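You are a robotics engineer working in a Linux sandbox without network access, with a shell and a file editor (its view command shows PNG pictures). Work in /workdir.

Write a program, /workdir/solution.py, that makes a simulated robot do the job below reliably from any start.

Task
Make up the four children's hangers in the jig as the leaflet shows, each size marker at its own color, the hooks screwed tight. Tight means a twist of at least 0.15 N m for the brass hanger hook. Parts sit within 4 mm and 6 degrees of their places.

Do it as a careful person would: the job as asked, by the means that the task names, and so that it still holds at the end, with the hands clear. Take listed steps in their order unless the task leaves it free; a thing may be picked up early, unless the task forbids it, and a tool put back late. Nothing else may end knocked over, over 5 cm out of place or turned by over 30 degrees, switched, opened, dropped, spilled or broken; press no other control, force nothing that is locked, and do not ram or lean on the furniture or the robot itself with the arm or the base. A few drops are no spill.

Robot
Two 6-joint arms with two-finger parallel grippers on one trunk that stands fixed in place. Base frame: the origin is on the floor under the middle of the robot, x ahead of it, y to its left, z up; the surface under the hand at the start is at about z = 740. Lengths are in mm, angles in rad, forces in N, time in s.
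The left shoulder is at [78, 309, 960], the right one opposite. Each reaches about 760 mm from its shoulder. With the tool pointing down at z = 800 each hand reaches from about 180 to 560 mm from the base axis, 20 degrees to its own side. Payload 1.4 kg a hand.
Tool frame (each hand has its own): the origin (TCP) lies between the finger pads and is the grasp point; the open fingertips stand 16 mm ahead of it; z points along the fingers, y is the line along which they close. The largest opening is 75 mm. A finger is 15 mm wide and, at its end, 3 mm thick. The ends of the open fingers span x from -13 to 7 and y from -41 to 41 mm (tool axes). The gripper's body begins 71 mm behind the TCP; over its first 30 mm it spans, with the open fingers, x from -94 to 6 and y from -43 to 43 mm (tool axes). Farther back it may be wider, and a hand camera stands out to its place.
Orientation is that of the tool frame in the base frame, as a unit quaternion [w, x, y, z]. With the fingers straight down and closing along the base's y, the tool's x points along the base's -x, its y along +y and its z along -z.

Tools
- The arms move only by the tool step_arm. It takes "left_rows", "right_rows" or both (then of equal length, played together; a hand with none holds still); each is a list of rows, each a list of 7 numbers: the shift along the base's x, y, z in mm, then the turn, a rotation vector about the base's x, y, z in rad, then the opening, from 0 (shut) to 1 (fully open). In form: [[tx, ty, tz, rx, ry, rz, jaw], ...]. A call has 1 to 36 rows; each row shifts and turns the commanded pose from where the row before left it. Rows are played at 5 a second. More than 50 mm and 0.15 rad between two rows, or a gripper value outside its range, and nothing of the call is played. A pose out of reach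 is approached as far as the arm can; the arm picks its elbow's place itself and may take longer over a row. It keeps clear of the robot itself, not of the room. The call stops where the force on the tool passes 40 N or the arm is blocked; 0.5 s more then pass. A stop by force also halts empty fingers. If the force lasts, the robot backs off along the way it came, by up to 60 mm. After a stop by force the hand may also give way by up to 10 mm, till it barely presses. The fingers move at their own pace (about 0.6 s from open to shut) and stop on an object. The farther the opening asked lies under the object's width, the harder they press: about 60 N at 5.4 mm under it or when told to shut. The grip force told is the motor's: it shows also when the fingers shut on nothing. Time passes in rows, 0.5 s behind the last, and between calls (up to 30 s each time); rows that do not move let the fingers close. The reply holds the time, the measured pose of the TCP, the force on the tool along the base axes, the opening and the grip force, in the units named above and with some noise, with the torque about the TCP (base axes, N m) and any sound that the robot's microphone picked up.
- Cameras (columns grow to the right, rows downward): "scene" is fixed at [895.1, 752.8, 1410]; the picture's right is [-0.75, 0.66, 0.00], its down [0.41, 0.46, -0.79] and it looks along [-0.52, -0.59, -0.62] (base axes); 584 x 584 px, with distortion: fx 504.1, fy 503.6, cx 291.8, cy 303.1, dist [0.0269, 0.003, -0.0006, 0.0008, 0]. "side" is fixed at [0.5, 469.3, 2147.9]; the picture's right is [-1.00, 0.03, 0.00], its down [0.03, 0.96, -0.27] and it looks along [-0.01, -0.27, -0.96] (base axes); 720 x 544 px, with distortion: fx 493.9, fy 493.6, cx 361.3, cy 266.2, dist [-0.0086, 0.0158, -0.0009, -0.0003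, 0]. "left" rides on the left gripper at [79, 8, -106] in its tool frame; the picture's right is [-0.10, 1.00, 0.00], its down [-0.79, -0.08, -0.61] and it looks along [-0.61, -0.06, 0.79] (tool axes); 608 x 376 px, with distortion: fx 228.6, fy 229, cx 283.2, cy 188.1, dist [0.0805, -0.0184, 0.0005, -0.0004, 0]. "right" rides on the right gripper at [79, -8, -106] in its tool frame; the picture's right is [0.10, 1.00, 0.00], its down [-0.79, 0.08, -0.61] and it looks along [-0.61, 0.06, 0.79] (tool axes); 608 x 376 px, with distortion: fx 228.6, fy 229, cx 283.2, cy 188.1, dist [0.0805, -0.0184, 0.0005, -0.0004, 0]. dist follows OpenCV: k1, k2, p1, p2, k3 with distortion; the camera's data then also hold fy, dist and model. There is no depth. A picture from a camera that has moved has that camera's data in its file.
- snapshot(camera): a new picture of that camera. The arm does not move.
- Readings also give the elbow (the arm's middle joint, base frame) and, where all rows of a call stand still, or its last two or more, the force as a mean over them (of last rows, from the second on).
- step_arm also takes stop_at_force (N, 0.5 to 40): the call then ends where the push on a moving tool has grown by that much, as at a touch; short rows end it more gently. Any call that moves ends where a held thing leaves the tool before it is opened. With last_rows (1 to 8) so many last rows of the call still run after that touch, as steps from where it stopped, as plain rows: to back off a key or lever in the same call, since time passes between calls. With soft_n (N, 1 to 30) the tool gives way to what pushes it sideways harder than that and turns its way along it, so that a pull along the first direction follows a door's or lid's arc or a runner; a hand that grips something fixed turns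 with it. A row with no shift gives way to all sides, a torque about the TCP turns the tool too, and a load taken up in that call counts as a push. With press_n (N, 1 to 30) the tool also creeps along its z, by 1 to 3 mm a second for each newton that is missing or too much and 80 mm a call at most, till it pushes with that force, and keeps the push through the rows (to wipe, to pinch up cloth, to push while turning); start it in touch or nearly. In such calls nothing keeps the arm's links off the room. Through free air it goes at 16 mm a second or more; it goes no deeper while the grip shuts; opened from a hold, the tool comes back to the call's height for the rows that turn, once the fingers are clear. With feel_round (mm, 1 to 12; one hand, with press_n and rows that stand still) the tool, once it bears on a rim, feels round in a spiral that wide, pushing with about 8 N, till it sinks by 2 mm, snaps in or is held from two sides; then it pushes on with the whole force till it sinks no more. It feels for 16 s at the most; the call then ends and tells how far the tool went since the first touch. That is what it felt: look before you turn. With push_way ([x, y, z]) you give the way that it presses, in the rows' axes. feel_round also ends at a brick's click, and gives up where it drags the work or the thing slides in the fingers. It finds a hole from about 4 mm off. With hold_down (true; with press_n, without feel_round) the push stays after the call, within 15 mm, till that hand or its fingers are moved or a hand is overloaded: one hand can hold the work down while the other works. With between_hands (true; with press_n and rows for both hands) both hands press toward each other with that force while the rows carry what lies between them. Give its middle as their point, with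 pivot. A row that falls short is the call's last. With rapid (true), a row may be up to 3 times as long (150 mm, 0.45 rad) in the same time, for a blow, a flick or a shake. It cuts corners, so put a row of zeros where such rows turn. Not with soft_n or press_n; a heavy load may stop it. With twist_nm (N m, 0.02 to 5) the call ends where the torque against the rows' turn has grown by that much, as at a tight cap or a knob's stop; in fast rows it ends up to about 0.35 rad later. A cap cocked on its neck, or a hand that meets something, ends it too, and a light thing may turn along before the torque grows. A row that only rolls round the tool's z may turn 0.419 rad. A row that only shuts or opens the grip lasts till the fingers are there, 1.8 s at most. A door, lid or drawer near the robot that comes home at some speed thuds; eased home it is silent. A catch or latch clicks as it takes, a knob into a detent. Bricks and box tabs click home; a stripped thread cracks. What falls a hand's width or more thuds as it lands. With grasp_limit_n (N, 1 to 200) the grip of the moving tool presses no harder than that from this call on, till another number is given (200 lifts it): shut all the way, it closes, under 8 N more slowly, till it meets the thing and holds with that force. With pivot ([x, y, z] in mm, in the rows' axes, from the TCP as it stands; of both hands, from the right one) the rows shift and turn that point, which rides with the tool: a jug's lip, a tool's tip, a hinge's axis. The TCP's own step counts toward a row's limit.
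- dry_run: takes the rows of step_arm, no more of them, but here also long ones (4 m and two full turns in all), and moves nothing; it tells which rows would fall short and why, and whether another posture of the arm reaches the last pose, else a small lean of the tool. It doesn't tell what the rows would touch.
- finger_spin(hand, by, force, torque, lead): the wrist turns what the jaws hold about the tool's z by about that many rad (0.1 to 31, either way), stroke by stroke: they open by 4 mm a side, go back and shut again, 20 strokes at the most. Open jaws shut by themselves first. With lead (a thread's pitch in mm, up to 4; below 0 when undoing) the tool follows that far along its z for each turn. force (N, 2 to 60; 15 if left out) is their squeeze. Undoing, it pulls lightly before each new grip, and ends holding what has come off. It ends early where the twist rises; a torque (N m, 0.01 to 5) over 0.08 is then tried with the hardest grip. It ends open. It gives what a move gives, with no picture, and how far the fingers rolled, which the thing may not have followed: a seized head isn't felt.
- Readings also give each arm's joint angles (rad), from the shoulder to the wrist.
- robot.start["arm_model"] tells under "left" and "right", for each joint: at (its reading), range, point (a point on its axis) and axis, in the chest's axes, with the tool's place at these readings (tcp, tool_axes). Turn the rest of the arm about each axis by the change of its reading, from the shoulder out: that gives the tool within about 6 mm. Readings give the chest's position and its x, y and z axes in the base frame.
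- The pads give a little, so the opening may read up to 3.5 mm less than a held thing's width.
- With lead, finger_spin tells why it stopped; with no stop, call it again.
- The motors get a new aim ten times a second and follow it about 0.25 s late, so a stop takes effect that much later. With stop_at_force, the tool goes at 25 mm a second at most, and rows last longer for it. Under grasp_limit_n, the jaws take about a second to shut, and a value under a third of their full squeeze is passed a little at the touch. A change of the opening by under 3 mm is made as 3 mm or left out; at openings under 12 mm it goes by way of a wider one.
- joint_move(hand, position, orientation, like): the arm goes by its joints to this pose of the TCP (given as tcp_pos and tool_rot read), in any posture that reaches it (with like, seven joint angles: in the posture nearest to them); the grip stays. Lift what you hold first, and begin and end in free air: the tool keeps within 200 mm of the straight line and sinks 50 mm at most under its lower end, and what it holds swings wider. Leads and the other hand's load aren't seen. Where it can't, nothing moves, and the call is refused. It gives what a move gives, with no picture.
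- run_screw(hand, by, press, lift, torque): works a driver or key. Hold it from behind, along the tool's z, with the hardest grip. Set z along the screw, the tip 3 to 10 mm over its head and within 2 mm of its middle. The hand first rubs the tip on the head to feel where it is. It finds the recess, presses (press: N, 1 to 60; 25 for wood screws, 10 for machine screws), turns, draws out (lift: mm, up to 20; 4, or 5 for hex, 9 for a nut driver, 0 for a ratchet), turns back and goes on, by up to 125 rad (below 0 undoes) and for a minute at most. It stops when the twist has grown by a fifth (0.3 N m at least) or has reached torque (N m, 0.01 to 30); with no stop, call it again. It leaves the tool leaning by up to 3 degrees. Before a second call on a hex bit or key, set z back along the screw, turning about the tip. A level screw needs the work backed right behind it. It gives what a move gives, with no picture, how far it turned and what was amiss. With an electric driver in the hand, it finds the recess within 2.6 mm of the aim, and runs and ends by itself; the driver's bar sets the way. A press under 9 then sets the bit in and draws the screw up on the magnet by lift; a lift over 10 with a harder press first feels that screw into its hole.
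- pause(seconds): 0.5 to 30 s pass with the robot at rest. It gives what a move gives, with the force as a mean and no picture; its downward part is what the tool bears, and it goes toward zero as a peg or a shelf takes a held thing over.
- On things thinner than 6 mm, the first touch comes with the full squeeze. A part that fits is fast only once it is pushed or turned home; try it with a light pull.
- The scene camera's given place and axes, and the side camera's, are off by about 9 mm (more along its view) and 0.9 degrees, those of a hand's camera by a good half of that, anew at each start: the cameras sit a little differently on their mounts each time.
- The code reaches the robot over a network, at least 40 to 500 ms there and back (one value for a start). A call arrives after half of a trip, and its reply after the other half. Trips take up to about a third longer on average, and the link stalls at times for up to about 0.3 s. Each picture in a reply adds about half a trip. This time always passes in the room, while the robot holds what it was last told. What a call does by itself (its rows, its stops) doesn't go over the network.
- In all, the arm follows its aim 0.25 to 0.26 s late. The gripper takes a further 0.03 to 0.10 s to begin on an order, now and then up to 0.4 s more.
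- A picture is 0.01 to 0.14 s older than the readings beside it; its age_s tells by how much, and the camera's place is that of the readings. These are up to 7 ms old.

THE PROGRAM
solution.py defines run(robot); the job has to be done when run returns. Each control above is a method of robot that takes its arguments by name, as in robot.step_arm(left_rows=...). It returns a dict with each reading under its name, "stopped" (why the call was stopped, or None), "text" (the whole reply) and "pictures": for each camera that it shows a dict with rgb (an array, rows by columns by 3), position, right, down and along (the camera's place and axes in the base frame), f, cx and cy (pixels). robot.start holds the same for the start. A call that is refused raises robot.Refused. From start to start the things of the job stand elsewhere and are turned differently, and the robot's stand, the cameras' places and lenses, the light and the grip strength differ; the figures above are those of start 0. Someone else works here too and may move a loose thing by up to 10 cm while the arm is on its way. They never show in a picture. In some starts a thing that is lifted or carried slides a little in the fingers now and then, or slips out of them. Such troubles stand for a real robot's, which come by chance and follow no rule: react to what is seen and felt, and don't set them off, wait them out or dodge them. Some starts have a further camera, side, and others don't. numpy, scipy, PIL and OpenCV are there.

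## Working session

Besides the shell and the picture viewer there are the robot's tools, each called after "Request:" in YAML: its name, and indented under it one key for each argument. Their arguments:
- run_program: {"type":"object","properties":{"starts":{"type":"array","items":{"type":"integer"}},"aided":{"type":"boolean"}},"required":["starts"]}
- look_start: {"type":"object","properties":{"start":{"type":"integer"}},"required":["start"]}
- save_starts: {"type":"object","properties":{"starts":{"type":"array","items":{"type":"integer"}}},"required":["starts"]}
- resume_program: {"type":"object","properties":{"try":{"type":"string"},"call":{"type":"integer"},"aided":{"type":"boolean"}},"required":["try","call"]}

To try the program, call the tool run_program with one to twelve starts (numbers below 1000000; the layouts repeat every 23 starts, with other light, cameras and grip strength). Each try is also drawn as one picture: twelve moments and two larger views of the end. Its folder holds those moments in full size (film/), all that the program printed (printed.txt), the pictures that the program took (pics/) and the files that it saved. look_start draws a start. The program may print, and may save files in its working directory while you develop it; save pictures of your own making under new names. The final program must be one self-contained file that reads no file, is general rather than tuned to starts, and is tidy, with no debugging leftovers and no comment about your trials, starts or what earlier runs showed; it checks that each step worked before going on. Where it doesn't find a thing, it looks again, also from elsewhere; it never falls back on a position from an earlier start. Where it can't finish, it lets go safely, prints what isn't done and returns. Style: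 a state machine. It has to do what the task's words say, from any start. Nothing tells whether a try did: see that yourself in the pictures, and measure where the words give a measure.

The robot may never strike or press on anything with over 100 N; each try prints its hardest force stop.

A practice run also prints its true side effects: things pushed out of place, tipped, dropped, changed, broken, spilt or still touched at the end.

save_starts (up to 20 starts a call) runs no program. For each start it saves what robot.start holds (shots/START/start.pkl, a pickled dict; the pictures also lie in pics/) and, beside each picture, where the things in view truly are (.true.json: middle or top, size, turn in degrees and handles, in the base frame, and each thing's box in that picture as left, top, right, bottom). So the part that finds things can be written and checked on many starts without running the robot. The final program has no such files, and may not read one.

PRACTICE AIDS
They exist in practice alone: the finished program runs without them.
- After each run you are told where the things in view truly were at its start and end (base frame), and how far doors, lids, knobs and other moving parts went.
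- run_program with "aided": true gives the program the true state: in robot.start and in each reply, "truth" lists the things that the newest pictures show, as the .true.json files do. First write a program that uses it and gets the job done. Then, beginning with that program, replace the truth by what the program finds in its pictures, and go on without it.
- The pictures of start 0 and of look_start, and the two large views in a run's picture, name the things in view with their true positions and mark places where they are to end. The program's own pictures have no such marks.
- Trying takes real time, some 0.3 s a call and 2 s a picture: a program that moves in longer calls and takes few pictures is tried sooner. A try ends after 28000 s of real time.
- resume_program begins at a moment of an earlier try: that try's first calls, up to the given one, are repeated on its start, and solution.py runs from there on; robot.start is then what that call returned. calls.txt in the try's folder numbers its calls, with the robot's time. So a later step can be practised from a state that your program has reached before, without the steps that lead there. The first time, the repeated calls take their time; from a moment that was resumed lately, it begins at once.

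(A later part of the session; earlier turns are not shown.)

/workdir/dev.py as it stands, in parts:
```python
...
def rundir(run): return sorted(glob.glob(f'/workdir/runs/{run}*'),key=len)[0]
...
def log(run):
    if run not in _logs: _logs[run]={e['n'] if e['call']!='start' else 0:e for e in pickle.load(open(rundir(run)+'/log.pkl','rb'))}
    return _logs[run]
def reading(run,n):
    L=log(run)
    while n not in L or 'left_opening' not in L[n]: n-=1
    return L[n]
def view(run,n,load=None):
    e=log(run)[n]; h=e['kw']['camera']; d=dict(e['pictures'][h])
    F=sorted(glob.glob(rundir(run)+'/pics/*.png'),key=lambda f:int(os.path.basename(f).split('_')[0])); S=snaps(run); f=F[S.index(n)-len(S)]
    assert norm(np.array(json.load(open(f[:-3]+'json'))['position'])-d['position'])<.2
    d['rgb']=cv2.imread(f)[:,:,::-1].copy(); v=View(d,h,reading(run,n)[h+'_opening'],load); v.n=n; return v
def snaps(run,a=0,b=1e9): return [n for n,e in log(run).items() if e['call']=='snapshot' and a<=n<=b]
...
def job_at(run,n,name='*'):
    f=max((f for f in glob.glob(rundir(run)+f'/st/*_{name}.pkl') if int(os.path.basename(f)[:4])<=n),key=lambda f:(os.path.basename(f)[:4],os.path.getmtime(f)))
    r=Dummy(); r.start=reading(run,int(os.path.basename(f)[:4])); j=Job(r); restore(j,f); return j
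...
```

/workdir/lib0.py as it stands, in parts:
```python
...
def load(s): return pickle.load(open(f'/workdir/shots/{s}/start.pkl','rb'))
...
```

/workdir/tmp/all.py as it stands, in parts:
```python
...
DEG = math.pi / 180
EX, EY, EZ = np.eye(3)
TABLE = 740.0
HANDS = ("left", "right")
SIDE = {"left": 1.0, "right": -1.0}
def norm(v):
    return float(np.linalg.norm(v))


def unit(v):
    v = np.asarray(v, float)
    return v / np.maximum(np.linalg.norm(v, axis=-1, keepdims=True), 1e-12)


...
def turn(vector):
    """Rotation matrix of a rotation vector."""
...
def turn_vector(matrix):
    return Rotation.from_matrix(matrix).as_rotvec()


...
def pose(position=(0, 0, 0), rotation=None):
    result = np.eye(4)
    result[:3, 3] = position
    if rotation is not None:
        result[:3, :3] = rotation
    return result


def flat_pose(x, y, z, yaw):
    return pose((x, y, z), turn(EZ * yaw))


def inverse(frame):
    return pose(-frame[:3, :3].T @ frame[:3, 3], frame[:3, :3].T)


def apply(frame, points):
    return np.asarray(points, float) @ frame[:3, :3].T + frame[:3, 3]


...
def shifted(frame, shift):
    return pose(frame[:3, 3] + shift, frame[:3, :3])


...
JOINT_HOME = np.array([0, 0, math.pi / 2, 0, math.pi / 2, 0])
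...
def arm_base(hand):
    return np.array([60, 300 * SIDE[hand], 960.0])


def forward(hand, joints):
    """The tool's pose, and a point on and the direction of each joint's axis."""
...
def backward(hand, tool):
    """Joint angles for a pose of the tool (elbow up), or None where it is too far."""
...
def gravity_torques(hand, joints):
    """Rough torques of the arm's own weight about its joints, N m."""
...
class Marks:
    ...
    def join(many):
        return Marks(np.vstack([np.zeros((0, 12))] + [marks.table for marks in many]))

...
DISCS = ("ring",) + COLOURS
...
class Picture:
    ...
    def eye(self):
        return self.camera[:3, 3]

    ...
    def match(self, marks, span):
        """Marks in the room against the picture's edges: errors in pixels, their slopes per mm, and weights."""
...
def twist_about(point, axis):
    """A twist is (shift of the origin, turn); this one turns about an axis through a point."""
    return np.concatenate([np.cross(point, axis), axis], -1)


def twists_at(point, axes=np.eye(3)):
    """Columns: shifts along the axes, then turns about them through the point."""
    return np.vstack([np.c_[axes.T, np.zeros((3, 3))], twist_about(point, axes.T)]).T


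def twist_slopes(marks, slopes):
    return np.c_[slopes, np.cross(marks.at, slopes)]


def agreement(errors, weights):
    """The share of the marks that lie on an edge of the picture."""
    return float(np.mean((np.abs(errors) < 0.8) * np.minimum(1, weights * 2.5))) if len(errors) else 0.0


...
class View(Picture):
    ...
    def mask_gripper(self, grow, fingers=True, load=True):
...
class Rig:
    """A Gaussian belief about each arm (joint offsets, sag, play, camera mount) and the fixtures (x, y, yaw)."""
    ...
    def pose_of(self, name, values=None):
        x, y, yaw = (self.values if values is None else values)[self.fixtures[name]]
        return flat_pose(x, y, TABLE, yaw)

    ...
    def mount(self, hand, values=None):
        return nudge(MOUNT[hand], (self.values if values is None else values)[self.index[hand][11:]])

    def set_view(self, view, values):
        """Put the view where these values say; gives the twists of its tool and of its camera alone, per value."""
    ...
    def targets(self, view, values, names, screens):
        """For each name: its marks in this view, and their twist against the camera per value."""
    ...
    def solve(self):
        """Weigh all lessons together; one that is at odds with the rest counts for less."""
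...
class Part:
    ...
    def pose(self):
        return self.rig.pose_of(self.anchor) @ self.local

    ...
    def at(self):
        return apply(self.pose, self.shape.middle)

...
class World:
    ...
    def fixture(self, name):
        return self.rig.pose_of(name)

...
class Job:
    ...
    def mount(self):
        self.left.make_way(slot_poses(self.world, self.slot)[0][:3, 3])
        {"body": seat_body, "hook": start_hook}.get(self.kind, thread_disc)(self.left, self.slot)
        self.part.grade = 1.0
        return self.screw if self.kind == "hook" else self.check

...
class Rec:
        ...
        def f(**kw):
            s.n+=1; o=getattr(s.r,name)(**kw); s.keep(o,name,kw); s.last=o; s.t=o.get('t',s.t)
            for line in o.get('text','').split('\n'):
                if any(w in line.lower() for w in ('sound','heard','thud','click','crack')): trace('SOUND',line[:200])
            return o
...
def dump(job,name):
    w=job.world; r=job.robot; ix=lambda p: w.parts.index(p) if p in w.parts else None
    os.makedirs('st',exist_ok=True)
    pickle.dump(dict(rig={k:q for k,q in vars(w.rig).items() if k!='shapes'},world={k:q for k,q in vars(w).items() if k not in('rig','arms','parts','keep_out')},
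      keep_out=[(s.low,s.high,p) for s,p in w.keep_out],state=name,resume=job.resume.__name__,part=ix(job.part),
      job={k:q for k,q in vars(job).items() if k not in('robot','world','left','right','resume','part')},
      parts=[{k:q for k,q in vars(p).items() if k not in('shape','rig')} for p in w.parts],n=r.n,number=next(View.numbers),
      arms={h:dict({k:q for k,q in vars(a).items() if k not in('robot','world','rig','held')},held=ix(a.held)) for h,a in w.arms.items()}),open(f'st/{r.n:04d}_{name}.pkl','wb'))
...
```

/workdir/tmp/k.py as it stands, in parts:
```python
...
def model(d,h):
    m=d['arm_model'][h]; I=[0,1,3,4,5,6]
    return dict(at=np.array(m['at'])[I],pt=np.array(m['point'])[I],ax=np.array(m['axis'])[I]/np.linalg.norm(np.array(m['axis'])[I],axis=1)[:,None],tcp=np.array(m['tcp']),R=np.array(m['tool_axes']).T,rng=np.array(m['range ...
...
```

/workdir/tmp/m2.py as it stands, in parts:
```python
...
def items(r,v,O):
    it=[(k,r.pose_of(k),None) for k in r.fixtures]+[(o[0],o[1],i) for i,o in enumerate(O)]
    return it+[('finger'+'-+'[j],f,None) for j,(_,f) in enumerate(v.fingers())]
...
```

```bash
cd /workdir; cat > tmp/e4.py <<'E'
from dev import *
H=JOINT_HOME
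def links(hand,q):
    tool,P,A=forward(hand,q); J=twist_about(P,A).T
    ts=[np.r_[unit(P[2]-P[1]),0,0,0],np.r_[unit(P[3]-P[2]),0,0,0],np.r_[unit(P[4]-P[3]),0,0,0]]
    return np.linalg.solve(J,np.array(ts).T)
def base(hand,q):
    tool,P,A=forward(hand,q); J=twist_about(P,A).T
    T=twists_at(arm_base(hand))[:,:5]*[1,1,1,DEG/3,DEG/3]
    return np.linalg.solve(J,T)
V={'none':lambda h,q:np.zeros((6,0)),
 'slope':lambda h,q:np.diag(q-H)*DEG,
 'slope2':lambda h,q:np.diag(q-H)[:,2:3]*DEG,
 'slope123':lambda h,q:np.diag(q-H)[:,1:4]*DEG,
 'quad':lambda h,q:np.c_[np.diag(q-H),np.diag((q-H)**2)]*DEG,
 'harm':lambda h,q:np.c_[np.diag(np.sin(q)),np.diag(np.cos(q))]*DEG,
 'harm2':lambda h,q:np.c_[np.diag(np.sin(2*q)),np.diag(np.cos(2*q))]*DEG*.5,
 'links':lambda h,q:links(h,q)*3,
 'base':lambda h,q:base(h,q)*3,
 'play3':lambda h,q:np.diag(np.clip(gravity_torques(h,q)/.1,-1,1))[:,3:5]*DEG*.5,
}
def study(run,name,show=False):
    out,usual,spread,values=pickle.load(open(f'tmp/eq_{run}.pkl','rb')); N=len(usual); k=V[name]('left',H+.3).shape[1]
    L=[]
    for e in out:
        A=e['rows'][:,-6:]; R=np.zeros((len(A),N+2*k)); R[:,:e['rows'].shape[1]-6]=e['rows'][:,:-6]
        o=N+k*(e['hand']=='right'); R[:,o:o+k]=A@V[name](e['hand'],e['joints'])
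        play=A*Rig.GIVE; W=np.linalg.inv(np.linalg.cholesky(np.eye(len(A))+play@play.T)); L.append((W@R,W@e['sides']))
    sp=np.r_[spread,np.ones(2*k)]; us=np.r_[usual,np.zeros(2*k)]
    for o in (11,28): us[o:o+6]=values[o:o+6]; sp[o:o+6]=[.5]*3+[.1*DEG]*3
    x=us
    for strict in (0,.05,.3,.3):
        S=np.diag(sp**-2.); ev=us/sp**2
        for R,s in L:
            wt=1/(1+strict*np.mean((R@x-s)**2))**1.5; S=S+wt*R.T@R; ev=ev+wt*R.T@s
        x=np.linalg.solve(S,ev)
    c=np.array([np.mean((R@x-s)**2) for R,s in L]); r=np.array([e['hand']=='right' for e in out]); st=np.array([e['joints'][2]<1.1 for e in out])
    if show: print(np.round(x[:11]/DEG,2).tolist(),np.round(x[N:N+k],2).tolist());print(np.round(x[17:28]/DEG,2).tolist(),np.round(x[N+k:],2).tolist())
    return [np.mean(np.log1p(c[m])) for m in (~r,r,st)]
if __name__=='__main__':
  runs=['023_start%d'%s for s in (1,12,15,20,21,30)]
  for name in V: print('%-9s'%name,' | '.join('%.2f %.2f %.2f'%tuple(study(r,name)) for r in runs))
E
python3 -c "exec(open('tmp/e4.py').read())"
```

```text
none      0.62 1.67 2.03 | 0.61 0.60 0.76 | 0.78 0.54 0.64 | 0.84 0.89 0.89 | 0.75 1.25 1.70 | 0.56 0.66 0.72
slope     0.61 1.50 1.71 | 0.60 0.59 0.74 | 0.77 0.53 0.64 | 0.80 0.86 0.87 | 0.73 1.17 1.59 | 0.54 0.65 0.69
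slope2    0.61 1.54 1.79 | 0.61 0.60 0.76 | 0.78 0.54 0.64 | 0.84 0.89 0.89 | 0.75 1.19 1.55 | 0.55 0.66 0.71
slope123  0.61 1.54 1.79 | 0.60 0.59 0.74 | 0.77 0.54 0.63 | 0.83 0.87 0.87 | 0.73 1.20 1.53 | 0.55 0.66 0.70
quad      0.61 1.31 1.46 | 0.59 0.58 0.73 | 0.75 0.53 0.61 | 0.78 0.84 0.84 | 0.71 1.04 1.42 | 0.54 0.65 0.69
harm      0.61 1.32 1.48 | 0.59 0.58 0.74 | 0.76 0.53 0.62 | 0.79 0.84 0.84 | 0.71 1.05 1.43 | 0.54 0.65 0.69
harm2     0.61 1.35 1.50 | 0.60 0.59 0.74 | 0.75 0.53 0.62 | 0.79 0.84 0.84 | 0.71 1.06 1.39 | 0.53 0.64 0.68
links     0.61 1.42 1.67 | 0.61 0.59 0.76 | 0.77 0.54 0.63 | 0.83 0.89 0.89 | 0.75 1.15 1.51 | 0.56 0.65 0.72
base      0.51 1.57 1.91 | 0.53 0.36 0.55 | 0.48 0.38 0.40 | 0.46 0.53 0.55 | 0.49 0.87 1.53 | 0.35 0.38 0.44
play3     0.62 1.65 2.04 | 0.61 0.60 0.75 | 0.77 0.54 0.64 | 0.84 0.88 0.88 | 0.75 1.23 1.70 | 0.56 0.65 0.73
```

```bash
cd /workdir; cat > tmp/e5.py <<'E'
__name__='x'
exec(open('tmp/e4.py').read())
V['basez']=lambda h,q:base(h,q)[:,2:3]*5
V['basexy']=lambda h,q:base(h,q)[:,:2]*5
V['tilt']=lambda h,q:base(h,q)[:,3:]*3
V['bigbase']=lambda h,q:base(h,q)*10
V['b+quad']=lambda h,q:np.c_[base(h,q)*10,V['quad'](h,q)]
V['b+links']=lambda h,q:np.c_[base(h,q)*10,V['links'](h,q)]
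runs=['023_start%d'%s for s in (1,12,15,20,21,30)]
for name in ('none','basez','basexy','tilt','bigbase','b+quad','b+links'): print('%-9s'%name,' | '.join('%.2f %.2f %.2f'%tuple(study(r,name)) for r in runs))
for r in runs:
    print(r,reading(r,0)['chest position'],reading(r,0)['chest axes']); study(r,'bigbase',True)
E
python3 -c "exec(open('tmp/e5.py').read())"; grep -n "TABLE *=\|^MOUNT" src/*.py
```

```text
none      0.62 1.67 2.03 | 0.61 0.60 0.76 | 0.78 0.54 0.64 | 0.84 0.89 0.89 | 0.75 1.25 1.70 | 0.56 0.66 0.72
basez     0.62 1.65 1.98 | 0.61 0.59 0.75 | 0.78 0.54 0.64 | 0.85 0.89 0.90 | 0.75 1.24 1.67 | 0.56 0.66 0.72
basexy    0.62 1.60 1.93 | 0.59 0.60 0.76 | 0.78 0.54 0.63 | 0.76 0.84 0.85 | 0.72 1.16 1.84 | 0.56 0.66 0.72
tilt      0.53 1.62 2.03 | 0.53 0.38 0.56 | 0.49 0.41 0.43 | 0.50 0.58 0.59 | 0.51 0.94 1.54 | 0.36 0.41 0.47
bigbase   0.53 1.54 1.86 | 0.53 0.36 0.55 | 0.47 0.38 0.40 | 0.46 0.53 0.54 | 0.48 0.86 1.53 | 0.35 0.38 0.43
b+quad    0.50 1.20 1.35 | 0.52 0.35 0.54 | 0.46 0.37 0.39 | 0.45 0.50 0.52 | 0.47 0.75 1.35 | 0.34 0.37 0.42
b+links   0.51 1.35 1.64 | 0.53 0.36 0.55 | 0.47 0.37 0.39 | 0.46 0.51 0.53 | 0.48 0.76 1.34 | 0.35 0.37 0.42
023_start1 [0.1, 0.1, 960.0] [[1.0, 0.0004, 0.0], [-0.0004, 1.0, 0.0], [0.0, 0.0, 1.0]]
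[4.02, -0.28, -0.47, -1.61, -1.13, 0.49, 0.06, 0.08, 0.53, 0.88, 0.15] [-0.82, 2.59, -0.13, 0.01, -0.17]
[-3.44, 1.09, -2.82, 4.99, 2.04, -0.2, 0.03, 0.39, 1.33, 0.9, 0.09] [-2.88, 2.29, -0.5, 0.06, -0.24]
023_start12 [0.0, -0.1, 959.9] [[1.0, 0.0, 0.0], [0.0, 1.0, 0.0], [0.0, 0.0, 1.0]]
[0.82, -0.44, 0.05, -3.24, 0.18, -1.45, 0.06, -0.01, 0.43, 0.83, 0.11] [0.36, 0.16, -0.02, 0.03, -0.11]
[-0.97, -0.22, 0.59, 0.52, -0.81, 0.99, 0.05, 0.03, 0.55, 0.6, 0.14] [1.32, 0.07, -0.22, -0.04, -0.26]
023_start15 [0.0, 0.0, 960.1] [[1.0, 0.0004, 0.0], [-0.0004, 1.0, 0.0], [0.0, 0.0, 1.0]]
[-0.64, 0.37, 0.09, 1.2, -1.33, -2.2, 0.04, 0.02, 0.54, 1.04, 0.14] [1.18, 0.29, -0.25, 0.05, -0.32]
[0.19, 0.02, 0.06, -0.88, -0.12, 1.86, 0.05, 0.01, 0.58, 0.74, 0.12] [0.51, 0.09, -0.1, -0.05, -0.22]
023_start20 [0.1, -0.0, 960.0] [[1.0, 0.0004, 0.0], [-0.0004, 1.0, 0.0], [0.0, 0.0, 1.0]]
[0.38, 0.25, 0.52, -1.88, 0.97, -1.33, 0.04, 0.1, 0.36, 0.81, 0.06] [0.49, -0.57, 0.08, 0.02, -0.32]
[-0.38, 0.55, 0.28, 1.05, -0.71, -3.92, 0.06, -0.06, 0.68, 1.01, 0.18] [1.17, -0.23, -0.28, 0.01, -0.4]
023_start21 [-0.0, 0.1, 959.9] [[1.0, 0.0004, 0.0], [-0.0004, 1.0, 0.0], [0.0, 0.0, 1.0]]
[0.61, 0.28, 0.27, 0.07, 0.12, -1.33, 0.04, -0.01, 0.59, 0.82, 0.11] [0.21, -0.24, -0.08, 0.02, -0.26]
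[-1.01, 0.41, -0.49, 4.35, -0.79, -5.51, 0.03, 0.19, 0.78, 0.6, 0.07] [1.38, 0.18, -0.44, -0.1, -0.31]
023_start30 [-0.1, -0.0, 960.2] [[1.0, 0.0, 0.0], [0.0, 1.0, 0.0], [0.0, 0.0, 1.0]]
[-0.11, 0.2, -0.56, -0.2, -1.49, 2.81, 0.04, 0.12, 0.27, 0.65, 0.13] [0.65, -0.14, -0.13, 0.05, -0.19]
[-0.27, 0.38, -0.15, 1.35, 0.19, -4.54, 0.04, 0.04, 0.53, 0.48, 0.11] [0.79, -0.23, -0.27, -0.08, -0.31]
src/a_geom.py:19:TABLE = 740.0
src/c_models.py:12:MOUNT = {"left": camera_mount((79.54, 8.17, -107.31), [[-.09751, -.78698, -.60922], [.99523, -.0772, -.05957], [-.00015, -.61213, .79076]]),
```

```bash
cd /workdir; sed -i 's/    return \[np.mean(np.log1p/    study.last=(out,c,x)\n    return [np.mean(np.log1p/' tmp/e4.py; cat > tmp/e6.py <<'E'
__name__='x'
exec(open('tmp/e4.py').read())
V['bigbase']=lambda h,q:base(h,q)*10
for r in ('023_start1','023_start21'):
    study(r,'bigbase'); out,c,x=study.last
    print(r,' '.join('%d:%.0f(%.1f)'%(e['n'],q,e['joints'][2]) for e,q in zip(out,c) if e['hand']=='right' and e['n']<1100))
    for n in snaps(r):
        pass
    print([ (t['name'],t['centre'],t['size'],t['yaw']) for t in log(r)[0]['truth'] if 'mat' in t['name'] or 'rack' in t['name']])
    print(x[34:40].round(2), job_at(r,9999).world.rig.fixtures)
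E
python3 -c "exec(open('tmp/e6.py').read())"
```

```text
023_start1 37:1(1.5) 39:1(1.5) 41:1(1.5) 42:1(1.5) 44:0(1.2) 45:0(1.2) 47:0(0.9) 48:0(0.9) 50:13(0.7) 51:13(0.7) 53:3(1.6) 54:3(1.6) 56:2(1.0) 57:2(1.0) 59:5(1.0) 60:5(1.0) 62:2(2.0) 63:2(2.0) 65:1(1.3) 66:1(1.3) 68:1(1.3) 69:1(1.3) 71:2(1.1) 267:1(1.5) 269:5(1.5) 272:9(1.8) 282:8(1.8) 284:4(1.3) 359:11(0.9) 361:12(0.8) 392:3(2.0) 394:2(2.0) 398:3(2.2) 404:3(2.2) 406:5(1.3) 448:2(1.1) 450:1(1.2) 454:12(1.0) 462:15(0.9) 464:3(1.3) 512:3(1.3) 514:2(1.2) 556:1(1.4) 558:2(1.4) 561:6(1.3) 571:2(1.4) 573:5(1.3) 622:2(1.0) 624:1(0.9) 627:5(0.9) 638:5(0.8) 640:6(2.1) 685:3(1.5) 687:2(1.4) 691:4(1.5) 701:3(1.5) 750:2(0.9) 752:2(0.9) 767:2(0.9) 769:2(0.9) 782:1(0.9) 784:2(0.9) 796:1(1.1) 798:0(1.1) 800:26(0.9) 811:42(0.8) 817:3(1.9) 823:2(1.9) 952:3(1.0) 954:4(0.9) 957:12(0.9) 968:9(0.9) 972:3(1.7) 979:2(1.6)
[]
[493.2 205.4  -0.2 489.1 446.4   0.1] {'jig': array([46, 47, 48]), 'rack': array([37, 38, 39]), 'mat': array([40, 41, 42])}
023_start21 37:1(1.6) 39:1(1.5) 41:1(1.5) 42:1(1.5) 44:0(1.2) 45:0(1.2) 47:1(0.9) 48:1(0.9) 50:9(0.7) 51:9(0.7) 53:1(1.6) 54:1(1.6) 56:0(1.0) 57:0(1.0) 59:5(1.0) 60:5(1.0) 62:1(2.0) 63:1(2.0) 65:0(1.3) 66:0(1.3) 68:0(1.3) 69:0(1.3) 71:1(1.1) 380:1(1.8) 382:1(1.7) 385:1(1.9) 393:0(1.9) 512:0(1.7) 514:0(1.7) 575:1(2.0) 577:1(1.9) 684:1(1.6) 686:1(1.5) 688:5(0.9) 691:9(1.0) 695:110(0.4) 703:86(0.6) 710:1(2.2) 718:1(2.2) 855:1(1.3) 857:1(1.2) 860:2(1.2) 869:2(1.2) 874:2(2.3) 881:1(2.2) 1006:1(1.4) 1020:1(1.3) 1022:0(1.3) 1034:1(1.3) 1036:1(1.3) 1038:1(1.2) 1043:1(1.2) 1049:2(1.2) 1056:3(1.1)
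[]
[337.8 251.9  -0.  406.2 505.9   0.2] {'jig': array([46, 47, 48]), 'rack': array([37, 38, 39]), 'mat': array([40, 41, 42])}
```

```bash
cd /workdir; cat > tmp/e7.py <<'E'
__name__='x'
exec(open('tmp/e4.py').read())
def about(hand,q,at,axes):
    tool,P,A=forward(hand,q); J=twist_about(P,A).T
    return np.linalg.solve(J,twists_at(at(tool,P),axes(tool,A)))
B=lambda h,q:base(h,q)*[3,3,3,5,5]
flange=lambda h,q:about(h,q,lambda t,P:t[:3,3],lambda t,A:t[:3,:3])*([5]*3+[3*DEG]*3)
room=lambda h,q:about(h,q,lambda t,P:t[:3,3],lambda t,A:np.eye(3))[:,3:]*3*DEG
def attcp(hand,q):
    tool,P,A=forward(hand,q); J=twist_about(P,A).T
    return np.linalg.solve(J,twist_about(np.tile(tool[:3,3],(6,1)),A).T)*2*DEG
V['b']=B
V['b+flange']=lambda h,q:np.c_[B(h,q),flange(h,q)]
V['b+room']=lambda h,q:np.c_[B(h,q),room(h,q)]
V['b+attcp']=lambda h,q:np.c_[B(h,q),attcp(h,q)]
runs=['023_start%d'%s for s in (1,12,15,20,21,30)]
if 1:
  for name in ('none','b','b+flange','b+room','b+attcp'): print('%-9s'%name,' | '.join('%.2f %.2f %.2f'%tuple(study(r,name)) for r in runs))
for r in runs[:1]+runs[4:5]:
    for name in ('b+flange','b+attcp'): study(r,name,True)
e=study.last[0]
for x in e:
    if x['hand']=='right' and x['joints'][2]<.8: print(x['n'],x['joints'].round(2).tolist(),np.round(reading('023_start21',x['n'])['right_joint angles'],2).tolist())
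E
python3 -c "exec(open('tmp/e7.py').read())"
```

```text
none      0.62 1.67 2.03 | 0.61 0.60 0.76 | 0.78 0.54 0.64 | 0.84 0.89 0.89 | 0.75 1.25 1.70 | 0.56 0.66 0.72
b         0.51 1.57 1.91 | 0.53 0.36 0.55 | 0.48 0.38 0.40 | 0.46 0.53 0.55 | 0.49 0.87 1.53 | 0.35 0.38 0.44
b+flange  0.51 1.57 1.89 | 0.53 0.36 0.55 | 0.48 0.38 0.40 | 0.46 0.53 0.54 | 0.49 0.86 1.53 | 0.35 0.38 0.44
b+room    0.51 1.55 1.89 | 0.53 0.36 0.55 | 0.48 0.38 0.40 | 0.46 0.53 0.54 | 0.48 0.86 1.53 | 0.35 0.38 0.44
b+attcp   0.51 1.46 1.75 | 0.52 0.36 0.55 | 0.47 0.38 0.39 | 0.45 0.53 0.53 | 0.48 0.86 1.51 | 0.35 0.38 0.43
[2.71, -0.3, -0.54, -1.62, -1.06, 0.25, 0.06, 0.09, 0.55, 0.92, 0.14] [-0.5, 2.34, -0.39, 0.03, -0.32, 0.01, 0.01, 0.09, -0.0, 0.02, -0.09]
[-2.17, 1.26, -3.03, 4.95, 2.29, -0.14, 0.02, 0.41, 1.34, 0.76, 0.01] [-2.83, 1.51, -2.13, 0.12, -0.55, -0.06, 0.01, -0.5, -0.0, 0.02, -0.05]
[2.69, -0.32, -0.53, -1.66, -1.03, 0.24, 0.06, 0.09, 0.52, 0.9, 0.14] [-0.34, 1.57, -0.46, 0.03, -0.32, -0.0, 0.01, 0.01, 0.01, -0.01, 0.14]
[-1.64, 2.1, -2.78, 6.13, 3.99, 0.82, -0.01, 0.21, 1.89, 0.55, 0.03] [-1.97, 1.24, -1.38, 0.04, -0.53, -0.23, -0.19, -0.19, -0.19, -0.96, -0.55]
[1.35, 0.28, 0.27, 0.06, 0.13, -0.74, 0.04, -0.01, 0.6, 0.83, 0.11] [-0.15, -0.69, -0.24, 0.05, -0.51, 0.04, 0.12, 0.01, 0.01, 0.01, 0.19]
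[-1.74, 0.4, -0.49, 4.31, -0.86, -3.02, 0.03, 0.19, 0.76, 0.62, 0.07] [1.16, 0.63, -1.41, -0.23, -0.55, 0.1, -0.38, -0.14, 0.01, -0.03, -0.83]
[1.33, 0.14, 0.32, -0.14, 0.12, -1.34, 0.05, 0.01, 0.57, 0.9, 0.11] [-0.31, -0.67, -0.21, 0.05, -0.53, 0.05, 0.03, 0.03, 0.03, -0.01, 0.06]
[-1.7, 0.65, -0.69, 4.51, -0.82, -5.12, 0.02, 0.2, 0.77, 0.6, 0.07] [1.19, 0.63, -1.16, -0.24, -0.54, -0.02, -0.04, -0.04, -0.04, -0.03, -0.21]
50 [0.74, 0.94, 0.69, 1.21, 1.47, -0.56] [0.74, 0.94, 0.0, 0.7, 1.21, 1.47, -0.56]
51 [0.74, 0.94, 0.69, 1.21, 1.47, -0.56] [0.74, 0.94, 0.0, 0.7, 1.21, 1.47, -0.56]
695 [0.68, 1.31, 0.45, 1.3, 1.69, -1.89] [0.68, 1.31, 0.0, 0.44, 1.3, 1.69, -1.89]
703 [0.68, 1.23, 0.61, 1.21, 1.71, -1.89] [0.68, 1.23, 0.0, 0.61, 1.21, 1.7, -1.89]
```

```bash
cd /workdir; cat > tmp/e8.py <<'E'
__name__='x'
exec(open('tmp/e4.py').read())
B=lambda h,q:base(h,q)*[3,3,3,5,5]
runs=['023_start%d'%s for s in (1,21,20)]
def go(name,f):
    V[name]=lambda h,q:np.c_[B(h,q),f(h,q)]
    print('%-12s'%name,' | '.join('%.2f %.2f %.2f'%tuple(study(r,name))+' '+str(study.last[2][-f('left',H+.3).shape[1]:].round(1)) for r in runs))
for t0 in (-.1,0,.1,.2,.3,.5): go('play3 %.1f'%t0,lambda h,q:np.eye(6)[:,3:4]*np.clip((gravity_torques(h,q)[3]-t0)/.05,-1,1)*DEG)
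for k in range(6): go('quad %d'%k,lambda h,q:np.eye(6)[:,k:k+1]*np.array([(q-H)[k],(q-H)[k]**2,(q-H)[k]**3])*DEG*2)
for k in range(6): go('J2on %d'%k,lambda h,q:np.eye(6)[:,k:k+1]*np.array([1/np.sin(max(.15,q[2]-.24))])*DEG*2)
E
python3 -c "exec(open('tmp/e8.py').read())"
```

```text
play3 -0.1   0.51 1.57 1.91 [-0.] | 0.48 0.86 1.54 [0.1] | 0.46 0.53 0.53 [0.2]
play3 0.0    0.51 1.57 1.91 [-0.1] | 0.48 0.84 1.51 [0.2] | 0.46 0.53 0.54 [0.]
play3 0.1    0.51 1.56 1.93 [-0.1] | 0.49 0.86 1.52 [0.1] | 0.46 0.53 0.55 [0.]
play3 0.2    0.51 1.57 1.91 [-0.] | 0.48 0.87 1.52 [0.1] | 0.46 0.53 0.53 [-0.1]
play3 0.3    0.51 1.55 1.89 [0.2] | 0.48 0.86 1.54 [-0.] | 0.46 0.53 0.54 [-0.]
play3 0.5    0.51 1.57 1.90 [0.] | 0.48 0.85 1.45 [-0.3] | 0.46 0.53 0.55 [-0.]
quad 0       0.50 1.50 1.76 [-0.3  0.1 -0.6] | 0.48 0.85 1.49 [-0.   0.  -0.1] | 0.46 0.53 0.55 [ 0.2 -0.1  0. ]
quad 1       0.51 1.56 1.90 [-0.3 -0.1  0.2] | 0.49 0.86 1.54 [-0.  -0.4  0.4] | 0.46 0.53 0.54 [ 0.  -0.2  0.1]
quad 2       0.51 1.29 1.54 [-0.2  0.7 -0.5] | 0.48 0.78 1.41 [-0.2  0.2 -0.2] | 0.46 0.51 0.53 [ 0.2  0.1 -0.1]
quad 3       0.51 1.57 1.87 [ 0.4 -0.1  0. ] | 0.48 0.83 1.43 [-0.   1.2 -0.7] | 0.46 0.53 0.54 [-0.  -0.2  0.1]
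quad 4       0.51 1.57 1.90 [-0.1  0.4  0.4] | 0.48 0.86 1.52 [-0.3  0.3  0.7] | 0.46 0.53 0.55 [-0.1 -0.1 -0.1]
quad 5       0.51 1.57 1.90 [ 0. -0.  0.] | 0.49 0.86 1.53 [ 0. -0. -0.] | 0.46 0.53 0.55 [ 0. -0.  0.]
J2on 0       0.51 1.23 1.45 [0.5] | 0.48 0.83 1.35 [0.2] | 0.46 0.53 0.53 [0.]
J2on 1       0.51 1.54 1.85 [0.2] | 0.49 0.87 1.53 [-0.] | 0.46 0.53 0.55 [0.]
J2on 2       0.51 1.33 1.62 [0.8] | 0.49 0.80 1.43 [0.4] | 0.46 0.53 0.54 [0.]
J2on 3       0.51 1.32 1.57 [0.7] | 0.49 0.79 1.40 [0.4] | 0.46 0.53 0.54 [0.]
J2on 4       0.51 1.50 1.78 [-0.4] | 0.48 0.83 1.41 [-0.3] | 0.46 0.53 0.54 [-0.]
J2on 5       0.51 1.57 1.90 [-0.1] | 0.49 0.86 1.52 [0.] | 0.46 0.53 0.55 [-0.]
```

```bash
cd /workdir; cat > tmp/e9.py <<'E'
from dev import *
for s in (1,12,15,20,21,30):
    r='023_start%d'%s; seen={}
    for n in [0]+snaps(r,0,75):
        for t in log(r)[n].get('truth') or []:
            if not any(k in t['name'] for k in ('ring','marker','hook','hanger')) or any(k in t['name'] for k in ('jig','rack','mat')): seen[t['name']]=(t['centre'],t['yaw'])
    g=job_at(r,90,'place_jig').world.rig if 0 else None
    f=sorted(glob.glob(rundir(r)+'/st/*.pkl'))[0]; j=job_at(r,int(os.path.basename(f)[:4])); g=j.world.rig
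    print(s,{k[:20]:v for k,v in seen.items()}); print('   ',{k:(g.values[i]/[1,1,DEG]).round(1).tolist() for k,i in g.fixtures.items()}, (g.values[:6]/DEG).round(1), (g.values[17:23]/DEG).round(1))
E
python3 -c "exec(open('tmp/e9.py').read())"
```

```text
1 {'hanger jig': ([485.0, 210.0, 771.0], -12.0)}
    {'jig': [488.2, 190.1, -14.2], 'rack': [491.5, 434.2, 5.7], 'mat': [485.4, -166.2, -2.5]} [ 2.1 -0.8 -0.9 -1.7 -1.   0.5] [-2.   0.2 -1.   4.   2.5 -0.4]
12 {'hanger jig': ([404.0, 251.0, 771.0], 168.0)}
    {'jig': [416.4, 243.4, 166.0], 'rack': [450.6, 536.2, 0.9], 'mat': [452.7, -54.4, -1.5]} [ 1.5 -0.6 -0.9 -3.   0.3 -1.5] [-1.8 -0.4 -1.4  0.5 -0.4  0.7]
15 {'hanger jig': ([502.0, 230.0, 771.0], -31.0)}
    {'jig': [497.8, 238.7, -30.5], 'rack': [416.9, 492.4, 0.0], 'mat': [449.5, -88.0, 1.0]} [-1.6 -0.3 -1.   1.3 -1.2 -2.2] [ 0.8 -0.5 -1.6 -0.8  0.2  1.6]
20 {'hanger jig': ([437.0, 157.0, 771.0], 177.0)}
    {'jig': [438.2, 153.1, 176.5], 'rack': [455.3, 450.2, 23.6], 'mat': [446.4, -100.0, -0.6]} [ 1.1 -1.  -0.7 -1.2  0.8 -1.3] [-0.7 -0.  -1.8  0.9 -0.2 -4. ]
21 {'hanger jig': ([340.0, 250.0, 771.0], 179.0)}
    {'jig': [337.1, 243.6, 177.7], 'rack': [406.2, 501.6, 11.1], 'mat': [386.9, -53.5, -1.6]} [ 1.7 -0.5 -0.5  0.1  0.3 -1.2] [-1.3  0.9 -1.9  4.3 -0.2 -5. ]
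30 {'hanger jig': ([536.0, 284.0, 771.0], -122.0)}
    {'jig': [536.5, 278.9, 237.8], 'rack': [516.3, 558.8, -7.2], 'mat': [496.7, -50.7, -0.3]} [-0.2 -0.4 -1.1 -0.1 -1.4  2.7] [-0.2 -0.  -1.8  1.1  0.7 -4.8]
```

```bash
cd /workdir; cat > tmp/f1.py <<'E'
from dev import *
for run in RUNS:
    old={e['n']:e for e in pickle.load(open(f'tmp/eq_{run}.pkl','rb'))[0]}
    out=[]; files=sorted(glob.glob(rundir(run)+'/st/*.pkl')); first=int(os.path.basename(files[0])[:4]); last=None
    for n,e in old.items():
        f=max([f for f in files if int(os.path.basename(f)[:4])<=max(n,first)])
        if f!=last: j=job_at(run,max(n,first)); last=f
        w=j.world; r=w.rig; v=view(run,n); r.set_view(v,r.values); v.mask_gripper(4)
        A=e['rows'][:,-6:]; b=e['sides']-e['rows'][:,:-6]@r.values
        v.give=np.linalg.solve(A.T@A+np.eye(6)/(.5*DEG)**2,A.T@b); meas=[]
        for name,(marks,tw) in r.targets(v,r.values,list(r.fixtures),w.screens).items():
            errors,slopes,weights=v.match(marks,2.5)
            if agreement(errors,weights)>.38:
                roots=np.sqrt(weights/(1+weights.sum()/150))/r.PIXEL; q,R=np.linalg.qr(twist_slopes(marks,slopes)*roots[:,None])
                meas.append((name,int(r.fixtures[name][0]),r.pose_of(name),R,q.T@(errors*roots)))
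        if meas: out.append(dict(n=n,hand=v.hand,joints=v.joints,camera=v.camera,meas=meas,mount=r.mount(v.hand),load=reading(run,n)[v.hand+'_grip_force']))
    r=job_at(run,99999).world.rig
    pickle.dump((out,r.values),open(f'tmp/cam_{run}.pkl','wb')); print(run,len(out),flush=True)
E
(OMP_NUM_THREADS=1 python3 -c "RUNS=['023_start1','023_start12','023_start15'];exec(open('tmp/f1.py').read())" &
sleep 3; OMP_NUM_THREADS=1 python3 -c "RUNS=['023_start21','023_start30','023_start20'];exec(open('tmp/f1.py').read())"; wait)
cat > tmp/f2.py <<'E'
from dev import *
from scipy.optimize import least_squares
def solve(run,model,spread,usual=None,verbose=False):
    out,values=pickle.load(open(f'tmp/cam_{run}.pkl','rb')); k=len(spread); usual=np.zeros(k) if usual is None else usual
    seen=[]; 
    for e in out:
        if not any(e['hand']==o['hand'] and np.abs(e['joints']-o['joints']).max()<.08 for o in seen): seen.append(e)
    out=seen; ids=sorted({m[1] for e in out for m in e['meas']})
    for e in out:
        _,P,A=forward(e['hand'],e['joints']); play=np.vstack([m[3] for m in e['meas']])@twist_about(P,A).T*Rig.GIVE
        e['W']=np.linalg.inv(np.linalg.cholesky(np.eye(len(play))+play@play.T)); e['T']=gravity_torques(e['hand'],e['joints']); e['w']=1
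    def res(x,only=None):
        R=[]
        for e in out:
            i=HANDS.index(e['hand'])
            if only is not None and i!=only: R.append(e['r']); continue
            C=model(e['hand'],e['joints'],e['T'],usual+x[i*k:(i+1)*k]*spread)@e['mount']; parts=[]
            for name,id_,F,r,b in e['meas']:
                o=2*k+3*ids.index(id_); F2=flat_pose(values[id_]+x[o],values[id_+1]+x[o+1],TABLE,values[id_+2]+x[o+2]*DEG/3)
                D=e['camera']@inverse(C)@F2@inverse(F); parts.append(r@np.r_[D[:3,3],turn_vector(D[:3,:3])]+b)
            R.append(e['W']@np.concatenate(parts))
        return R
    x=np.zeros(2*k+3*len(ids)); pr=np.r_[np.ones(2*k),np.ones(3*len(ids))/30]
    for it in range(6):
        R=res(x)
        for e,r in zip(out,R): e['r']=r
        w=np.concatenate([np.full(len(r),(1+(0.3 if it>2 else .01*it)*np.mean(r**2))**-.75) for r in R]); r0=np.concatenate(R)
        if it not in (3,5): J=np.array([(np.concatenate(res(x+1e-3*d,(c//k if c<2*k else None)))-r0)/1e-3 for c,d in enumerate(np.eye(len(x)))]).T
        x=x-np.linalg.solve((J*w[:,None]**2).T@J+np.diag(pr**2),(J*w[:,None]**2).T@r0+pr**2*x)
    c=np.array([np.mean(r**2) for r in res(x)]); right=np.array([e['hand']=='right' for e in out])
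    mat=[m[1] for e in out for m in e['meas'] if m[0]=='mat'][0]; yaw=values[mat+2]/DEG+x[2*k+3*ids.index(mat)+2]/3
    solve.last=out,c,(usual+x[:k]*spread,usual+x[k:2*k]*spread)
    return '%.2f %.2f yaw %.1f'%(np.mean(np.log1p(c[~right])),np.mean(np.log1p(c[right])),yaw)
def bend(h,q,T,p): return q+np.c_[np.eye(6),np.diag(T)[:,1:5],np.eye(6)[5]*np.clip(T[5]/.05,-1,1)]@p[:11]*DEG
def tw(p): return pose(p[:3],turn(p[3:6]*DEG))
def based(h,p,t): b=pose(arm_base(h)); return b@tw(p)@inverse(b)@t
S0=Rig.ARM[:11]/DEG; U0=Rig.USUAL[:11]/DEG
M={'plain':(lambda h,q,T,p:forward(h,bend(h,q,T,p))[0],S0,U0),
   'base':(lambda h,q,T,p:based(h,np.r_[p[11:16],0],forward(h,bend(h,q,T,p))[0]),np.r_[S0,10,10,10,1,1],np.r_[U0,[0]*5]),
   'tilt+flange':(lambda h,q,T,p:based(h,np.r_[0,0,0,p[11:13],0],forward(h,bend(h,q,T,p))[0])@tw(p[13:]),np.r_[S0,1,1,10,10,10,3,3,3],np.r_[U0,[0]*8]),
   }
E
cat > tmp/f3.py <<'E'
exec(open('tmp/f2.py').read())
for run in RUNS:
  for name,m in M.items():
    print(run[4:],name,solve(run,*m),solve.last[2][1].round(1),flush=True)
E
(OMP_NUM_THREADS=1 python3 -c "RUNS=['023_start1'];exec(open('tmp/f3.py').read())" &
sleep 3; OMP_NUM_THREADS=1 python3 -c "RUNS=['023_start21'];exec(open('tmp/f3.py').read())"; wait)
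```

```text
023_start1 230
023_start21 134
023_start30 135
023_start12 183
023_start15 133
023_start20 185
start1 plain 0.67 1.75 yaw -2.3 [-1.6  1.3 -3.9  4.4  2.5 -0.6 -0.   0.7  1.1  0.8  0.1]
start21 plain 0.86 1.29 yaw -1.4 [-1.5  1.8 -2.8  4.3 -0.2 -5.3 -0.1  0.5  0.7  0.7  0.1]
start1 base 0.58 1.66 yaw -1.3 [-0.5  1.3 -3.5  5.   2.3 -0.5  0.   0.5  1.3  0.9  0.1  6.3 -1.8 -4.9  0.1 -0.9]
start21 base 0.58 0.98 yaw -0.4 [-0.9  0.7 -1.2  4.4 -0.9 -5.6  0.   0.3  0.7  0.6  0.1  7.   1.1 -3.5 -0.4 -0.9]
start21 tilt+flange 0.59 1.01 yaw -1.6 [-1.8  1.8 -2.1  4.2 -1.  -2.7 -0.   0.4  0.7  0.9  0.1 -0.4 -1.1  0.8 -2.1  0.9  0.1  0.1 -2.6]
start1 tilt+flange 0.56 1.66 yaw -2.4 [-1.7  1.8 -3.6  4.3  2.4 -0.3 -0.   0.6  1.3  1.   0.1  0.2 -0.9  1.1 -0.1  1.  -0.   0.1 -0.3]
```

```bash
cd /workdir; cat > tmp/f4.py <<'E'
exec(open('tmp/f2.py').read())
run='023_start1'
out,values=pickle.load(open(f'tmp/cam_{run}.pkl','rb'))
f=sorted(glob.glob(rundir(run)+'/st/*.pkl'))[0]; j=job_at(run,int(os.path.basename(f)[:4])); w=j.world
T=[np.array(t['centre']) for n in snaps(run,0,75) for t in log(run)[n].get('truth') or [] if 'ring' in t['name'] or 'marker' in t['name']]
Mi=inverse(w.fixture('mat')); d=[]
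for p in w.parts:
    if p.kind in DISCS:
        t=min(T,key=lambda t:norm(t-turn(EZ*2.3*DEG)@p.at)); d.append(t-apply(Mi,p.at))
print(np.round(d,1)[:4]); mat=pose((*np.median(d,0)[:2],TABLE))
seen=[]
for e in out:
    m=[m for m in e['meas'] if m[0]=='mat']
    if e['hand']!='right' or not m or any(np.abs(e['joints']-o).max()<.12 for o in seen): continue
    _,_,F,r,b=m[0]; tool=e['camera']@inverse(e['mount']); cov=np.linalg.inv(r.T@r); K=np.linalg.inv(twists_at(tool[:3,3])); sd=np.sqrt(np.diag(K@cov@K.T))
    if sd[:3].max()>1.0: continue
    seen.append(e['joints']); t=-np.linalg.solve(r,b); F=pose(t[:3],turn(t[3:]))@F
    true=mat@inverse(F)@tool; read=forward('right',e['joints'])[0]; q=backward('right',true)
    print(e['n'],e['joints'].round(1),'dp',true[:3,3]-read[:3,3],'dr',turn_vector(true[:3,:3]@read[:3,:3].T)/DEG,'dq',None if q is None else (q-e['joints'])/DEG,round(e['load']))
E
python3 -c "exec(open('tmp/f4.py').read())" | head -42
```

```text
[[ 498.  -145.   741.4]
 [ 497.8 -144.5  741.1]
 [ 497.7 -145.1  739.4]
 [ 498.4 -144.9  741.1]]
53 [ 0.6  0.5  1.6  0.7  1.3 -0.1] dp [  4.5 -11.8 -10.8] dr [-4.9  2.4  0.2] dq [-0.6  4.  -5.   6.2  2.4 -1.9] 0
68 [0.4 0.6 1.3 1.2 1.6 1.6] dp [ 1.4 -8.  -4.7] dr [-3.9  3.2  0.9] dq [-0.1  4.5 -6.5  6.4  2.4 -1. ] 0
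272 [0.8 0.6 1.8 0.4 1.8 0.5] dp [  9.7 -17.9  -6.5] dr [-5.5  1.6  0.2] dq [-1.6  3.1 -4.1  5.4  1.9 -2.6] 0
359 [0.5 1.  0.9 1.1 1.6 0.7] dp [-8.2 -8.1 -7.2] dr [-4.7  3.7  1.2] dq [ 0.5  5.3 -8.7  8.8  2.3 -1.1] 0
361 [ 0.5  1.   0.8  1.1  1.4 -0.7] dp [-8.1 -8.2 -7.2] dr [-5.1  3.9  1.3] dq [  0.5   6.6 -11.1  10.5   2.5  -1.3] 0
392 [0.3 0.3 2.  0.6 1.6 0.7] dp [ 0.8 -8.7 -4.6] dr [-3.4  3.8  0.5] dq [-0.4  3.8 -4.5  5.3  2.  -1.2] 0
398 [ 0.4  0.3  2.2  0.3  1.7 -0. ] dp [  2.4 -10.7  -4.4] dr [-4.4  3.6  0.1] dq [-0.6  3.7 -4.8  6.   2.1 -1.4] 0
448 [ 0.   0.9  1.1  1.   1.4 -0.7] dp [-4.7  0.4 -3.6] dr [-2.6  4.9  0.9] dq [ 0.9  5.1 -8.4  8.4  2.3 -0.3] 0
450 [0.  0.8 1.2 0.9 1.6 0.7] dp [-4.4  2.1 -4.6] dr [-2.3  4.9  0.6] dq [ 1.   4.9 -8.1  8.2  2.2  0.1] 0
454 [-0.2  1.1  1.   1.1  1.1  0.9] dp [-3.7  8.2 -6.2] dr [-1.   5.2  1.5] dq [  1.5   6.  -10.5   9.4   2.    0.1] 0
512 [0.3 0.8 1.3 0.9 1.6 0.7] dp [ 0.4 -8.1 -4. ] dr [-3.8  3.8  0.5] dq [-0.1  4.9 -7.9  7.8  2.3 -0.9] 0
514 [ 0.3  0.8  1.2  0.9  1.4 -0.7] dp [ 0.5 -9.2 -3.2] dr [-4.1  3.6  0.5] dq [-0.1  4.9 -8.   8.   2.5 -1. ] 0
556 [0.1 0.7 1.4 0.8 1.6 0.7] dp [-2.1 -1.8 -3.7] dr [-2.8  4.4  0.7] dq [ 0.7  4.3 -6.7  7.1  2.2 -0.3] 0
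558 [ 0.2  0.7  1.4  0.8  1.5 -0.7] dp [-1.1 -5.4 -3.1] dr [-3.1  4.2  0.3] dq [ 0.3  4.4 -6.9  7.2  2.3 -0.5] 0
561 [ 0.2  0.8  1.3  0.9  1.5 -1.1] dp [ 1.  -6.8 -0.5] dr [-3.3  4.   0.6] dq [-0.   4.6 -7.9  7.9  2.2 -0.7] 0
622 [0.6 0.9 1.  0.9 1.6 0.7] dp [ -2.9 -10.7  -8.9] dr [-5.   2.7  0.7] dq [ 0.   4.6 -7.3  7.7  2.3 -1.3] 0
624 [ 0.6  1.   0.9  0.9  1.4 -0.7] dp [ -2.6 -12.1  -8.2] dr [-5.3  2.9  0.7] dq [-0.1  5.3 -8.7  9.   2.5 -1.5] 0
627 [ 0.7  1.1  0.9  0.9  1.7 -0.4] dp [ -3.  -11.5  -7.5] dr [-5.4  2.8  1.1] dq [-0.   5.5 -9.1  9.   1.9 -1.7] 0
640 [ 0.8  0.4  2.1 -0.1  1.6  0.1] dp [ 10.3 -16.8 -14. ] dr [-5.4  1.9 -0.7] dq [-1.8  3.  -3.8  5.8  1.3 -2.5] 32
691 [ 0.4  0.7  1.5  0.8  1.5 -1.5] dp [ 2.4 -8.7 -2. ] dr [-4.   3.6  0.6] dq [-0.2  4.3 -6.9  7.4  2.5 -1. ] 0
752 [ 0.4  1.   0.9  0.7  1.4 -0.7] dp [ -6.3  -5.2 -14.2] dr [-4.2  4.1  0.5] dq [  0.4   6.  -10.1   9.6   2.   -1.1] 0
796 [0.2 0.9 1.1 0.9 1.6 0.7] dp [-2.6 -2.9 -4.8] dr [-3.1  4.4  0.7] dq [ 0.5  5.4 -9.1  8.5  2.2 -0.5] 0
798 [ 0.2  0.9  1.1  1.   1.4 -0.7] dp [-2.6 -3.5 -4.6] dr [-3.4  4.4  0.9] dq [ 0.5  5.8 -9.6  8.9  2.4 -0.7] 0
800 [0.2 1.1 0.9 1.2 1.5 0.2] dp [-6.9  0.6 -2.5] dr [-3.1  4.7  2.3] dq [  1.1   7.  -12.3  10.4   2.2  -1.1] 0
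952 [0.1 1.  1.  0.9 1.6 0.7] dp [-6.3 -0.  -8.5] dr [-3.1  5.   0.5] dq [  0.9   6.1 -10.3   9.6   2.5  -0.3] 0
954 [ 0.1  1.   0.9  0.9  1.4 -0.7] dp [-7.4  0.4 -8.9] dr [-3.2  5.   0.9] dq [  1.    6.4 -10.8   9.9   2.4  -0.6] 0
957 [ 0.1  1.1  0.9  1.   1.4 -0.9] dp [-8.6  3.4 -7.9] dr [-3.1  5.2  1.5] dq [  1.3   7.  -12.1  10.7   2.4  -0.6] 0
1106 [0.4 1.  0.9 0.7 1.6 0.7] dp [ -8.   -1.9 -14.6] dr [-4.1  3.7  0.7] dq [ 0.8  4.7 -7.5  7.7  2.2 -1.1] 0
1109 [ 0.4  1.1  0.8  0.7  1.2 -0.6] dp [ -8.6  -2.7 -15.9] dr [-4.2  4.   0.7] dq [  0.8   6.1 -10.2   9.7   2.2  -1.1] 0
1131 [ 0.5  0.7  1.5  0.8  1.4 -0.7] dp [  5.5 -12.7  -3.7] dr [-4.6  2.7  0.6] dq [-0.7  4.4 -6.6  7.   2.4 -1.8] 0
1133 [0.5 0.6 1.5 0.8 1.6 0.7] dp [  4.2 -10.5  -4.9] dr [-4.7  2.8  0.8] dq [-0.4  4.5 -6.7  6.8  2.5 -1.6] 0
1140 [0.5 0.9 1.1 0.9 1.6 0.3] dp [-0.1 -9.  -4.1] dr [-4.5  3.   1.1] dq [ 0.   5.  -8.2  8.   2.5 -1.3] 0
1163 [ 0.6  0.6  1.5  0.9  1.5 -0. ] dp [  5.1 -12.1  -4.6] dr [-5.   2.2  0.8] dq [-0.5  4.2 -5.7  6.2  2.6 -1.8] 0
1165 [ 0.6  0.6  1.4  1.   1.4 -0.8] dp [  5.5 -11.6  -3.4] dr [-4.8  2.4  0.9] dq [-0.5  4.6 -6.8  7.   2.6 -1.9] 0
1172 [0.6 0.9 1.1 0.9 1.6 0.4] dp [  0.9 -10.4  -4.8] dr [-4.9  2.6  1.1] dq [-0.1  5.  -8.2  8.   2.6 -1.5] 0
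1335 [0.4 0.6 1.3 1.  1.6 1. ] dp [ 2.2 -7.8 -5.7] dr [-4.   3.5  0.8] dq [-0.1  5.1 -7.3  6.9  2.3 -1.2] 0
1337 [ 0.3  0.6  1.4  1.   1.5 -0. ] dp [ 2.1 -5.9 -3.9] dr [-4.   3.7  0.7] dq [ 0.2  5.1 -7.4  7.   2.5 -0.9] 0
1339 [ 0.3  0.6  1.3  1.1  1.4 -0.9] dp [ 1.9 -5.5 -3.6] dr [-3.7  3.7  0.9] dq [ 0.2  5.4 -8.2  7.5  2.4 -1. ] 0<string>:15: RuntimeWarning: invalid value encountered in sqrt
```

```bash
cd /workdir; cat > tmp/f3.py <<'E'
exec(open('tmp/f2.py').read())
def two(h,q,T,p):
    a=forward(h,bend(h,q,T,p))[0]; b=forward(h,bend(h,q,T,p)+p[11:17]*DEG)[0]
    return based(h,np.r_[0,0,0,p[17:19],0],pose(a[:3,3],b[:3,:3]))
def radial(h,q,T,p):
    a=forward(h,bend(h,q,T,p))[0]
    return based(h,np.r_[p[11:16],0],shifted(a,turn(-SIDE[h]*EZ*q[0])@p[16:19]))
M={'two':(two,np.r_[S0,[3]*6,1,1],np.r_[U0,[0]*8]),
   'bigbase':(M['base'][0],np.r_[S0,40,40,40,1,1],M['base'][2]),
   'radial':(radial,np.r_[S0,30,30,30,1,1,30,30,.1],np.r_[U0,[0]*8])}
for run in RUNS:
  for name,m in M.items():
    print(run[4:],name,solve(run,*m),solve.last[2][1].round(1),flush=True)
E
(OMP_NUM_THREADS=1 python3 -c "RUNS=['023_start1'];exec(open('tmp/f3.py').read())" &
sleep 3; OMP_NUM_THREADS=1 python3 -c "RUNS=['023_start21'];exec(open('tmp/f3.py').read())"; wait)
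```

```text
start1 two 0.57 1.54 yaw -2.6 [-1.5  2.9 -3.5  6.2  3.5  0.2 -0.   0.3  1.5  0.8  0.1 -0.5 -0.5 -0.5 -0.5 -1.3 -0.8  0.  -0.8]
start21 two 0.59 1.04 yaw -1.6 [-1.7  2.2 -2.8  4.5 -0.7 -5.2 -0.   0.5  0.6  0.7  0.1 -0.3 -0.1 -0.1 -0.1 -0.2 -0.2 -0.5 -1. ]
start21 bigbase 0.58 0.98 yaw 0.1 [-0.4  0.7 -1.2  4.4 -0.9 -5.6  0.   0.3  0.7  0.6  0.1 13.1 -3.  -3.5 -0.4 -0.9]
start1 bigbase 0.58 1.66 yaw -0.8 [-0.   1.3 -3.5  5.   2.3 -0.5  0.   0.5  1.3  0.9  0.1 11.5 -8.4 -4.9  0.1 -0.9]
start21 radial 0.56 0.94 yaw 0.0 [-0.3  1.3 -1.9  4.5 -0.9 -5.4 -0.   0.3  0.7  0.7  0.1 12.8 -0.8 -2.6 -0.5 -0.9 -3.5 -1.8 -0. ]
start1 radial 0.58 1.46 yaw -1.0 [  0.1   2.5  -4.    5.1   2.3  -0.1  -0.    0.4   1.2   0.9   0.1  13.4  -1.7  -2.    0.   -0.8 -10.   -6.5  -0. ]
```

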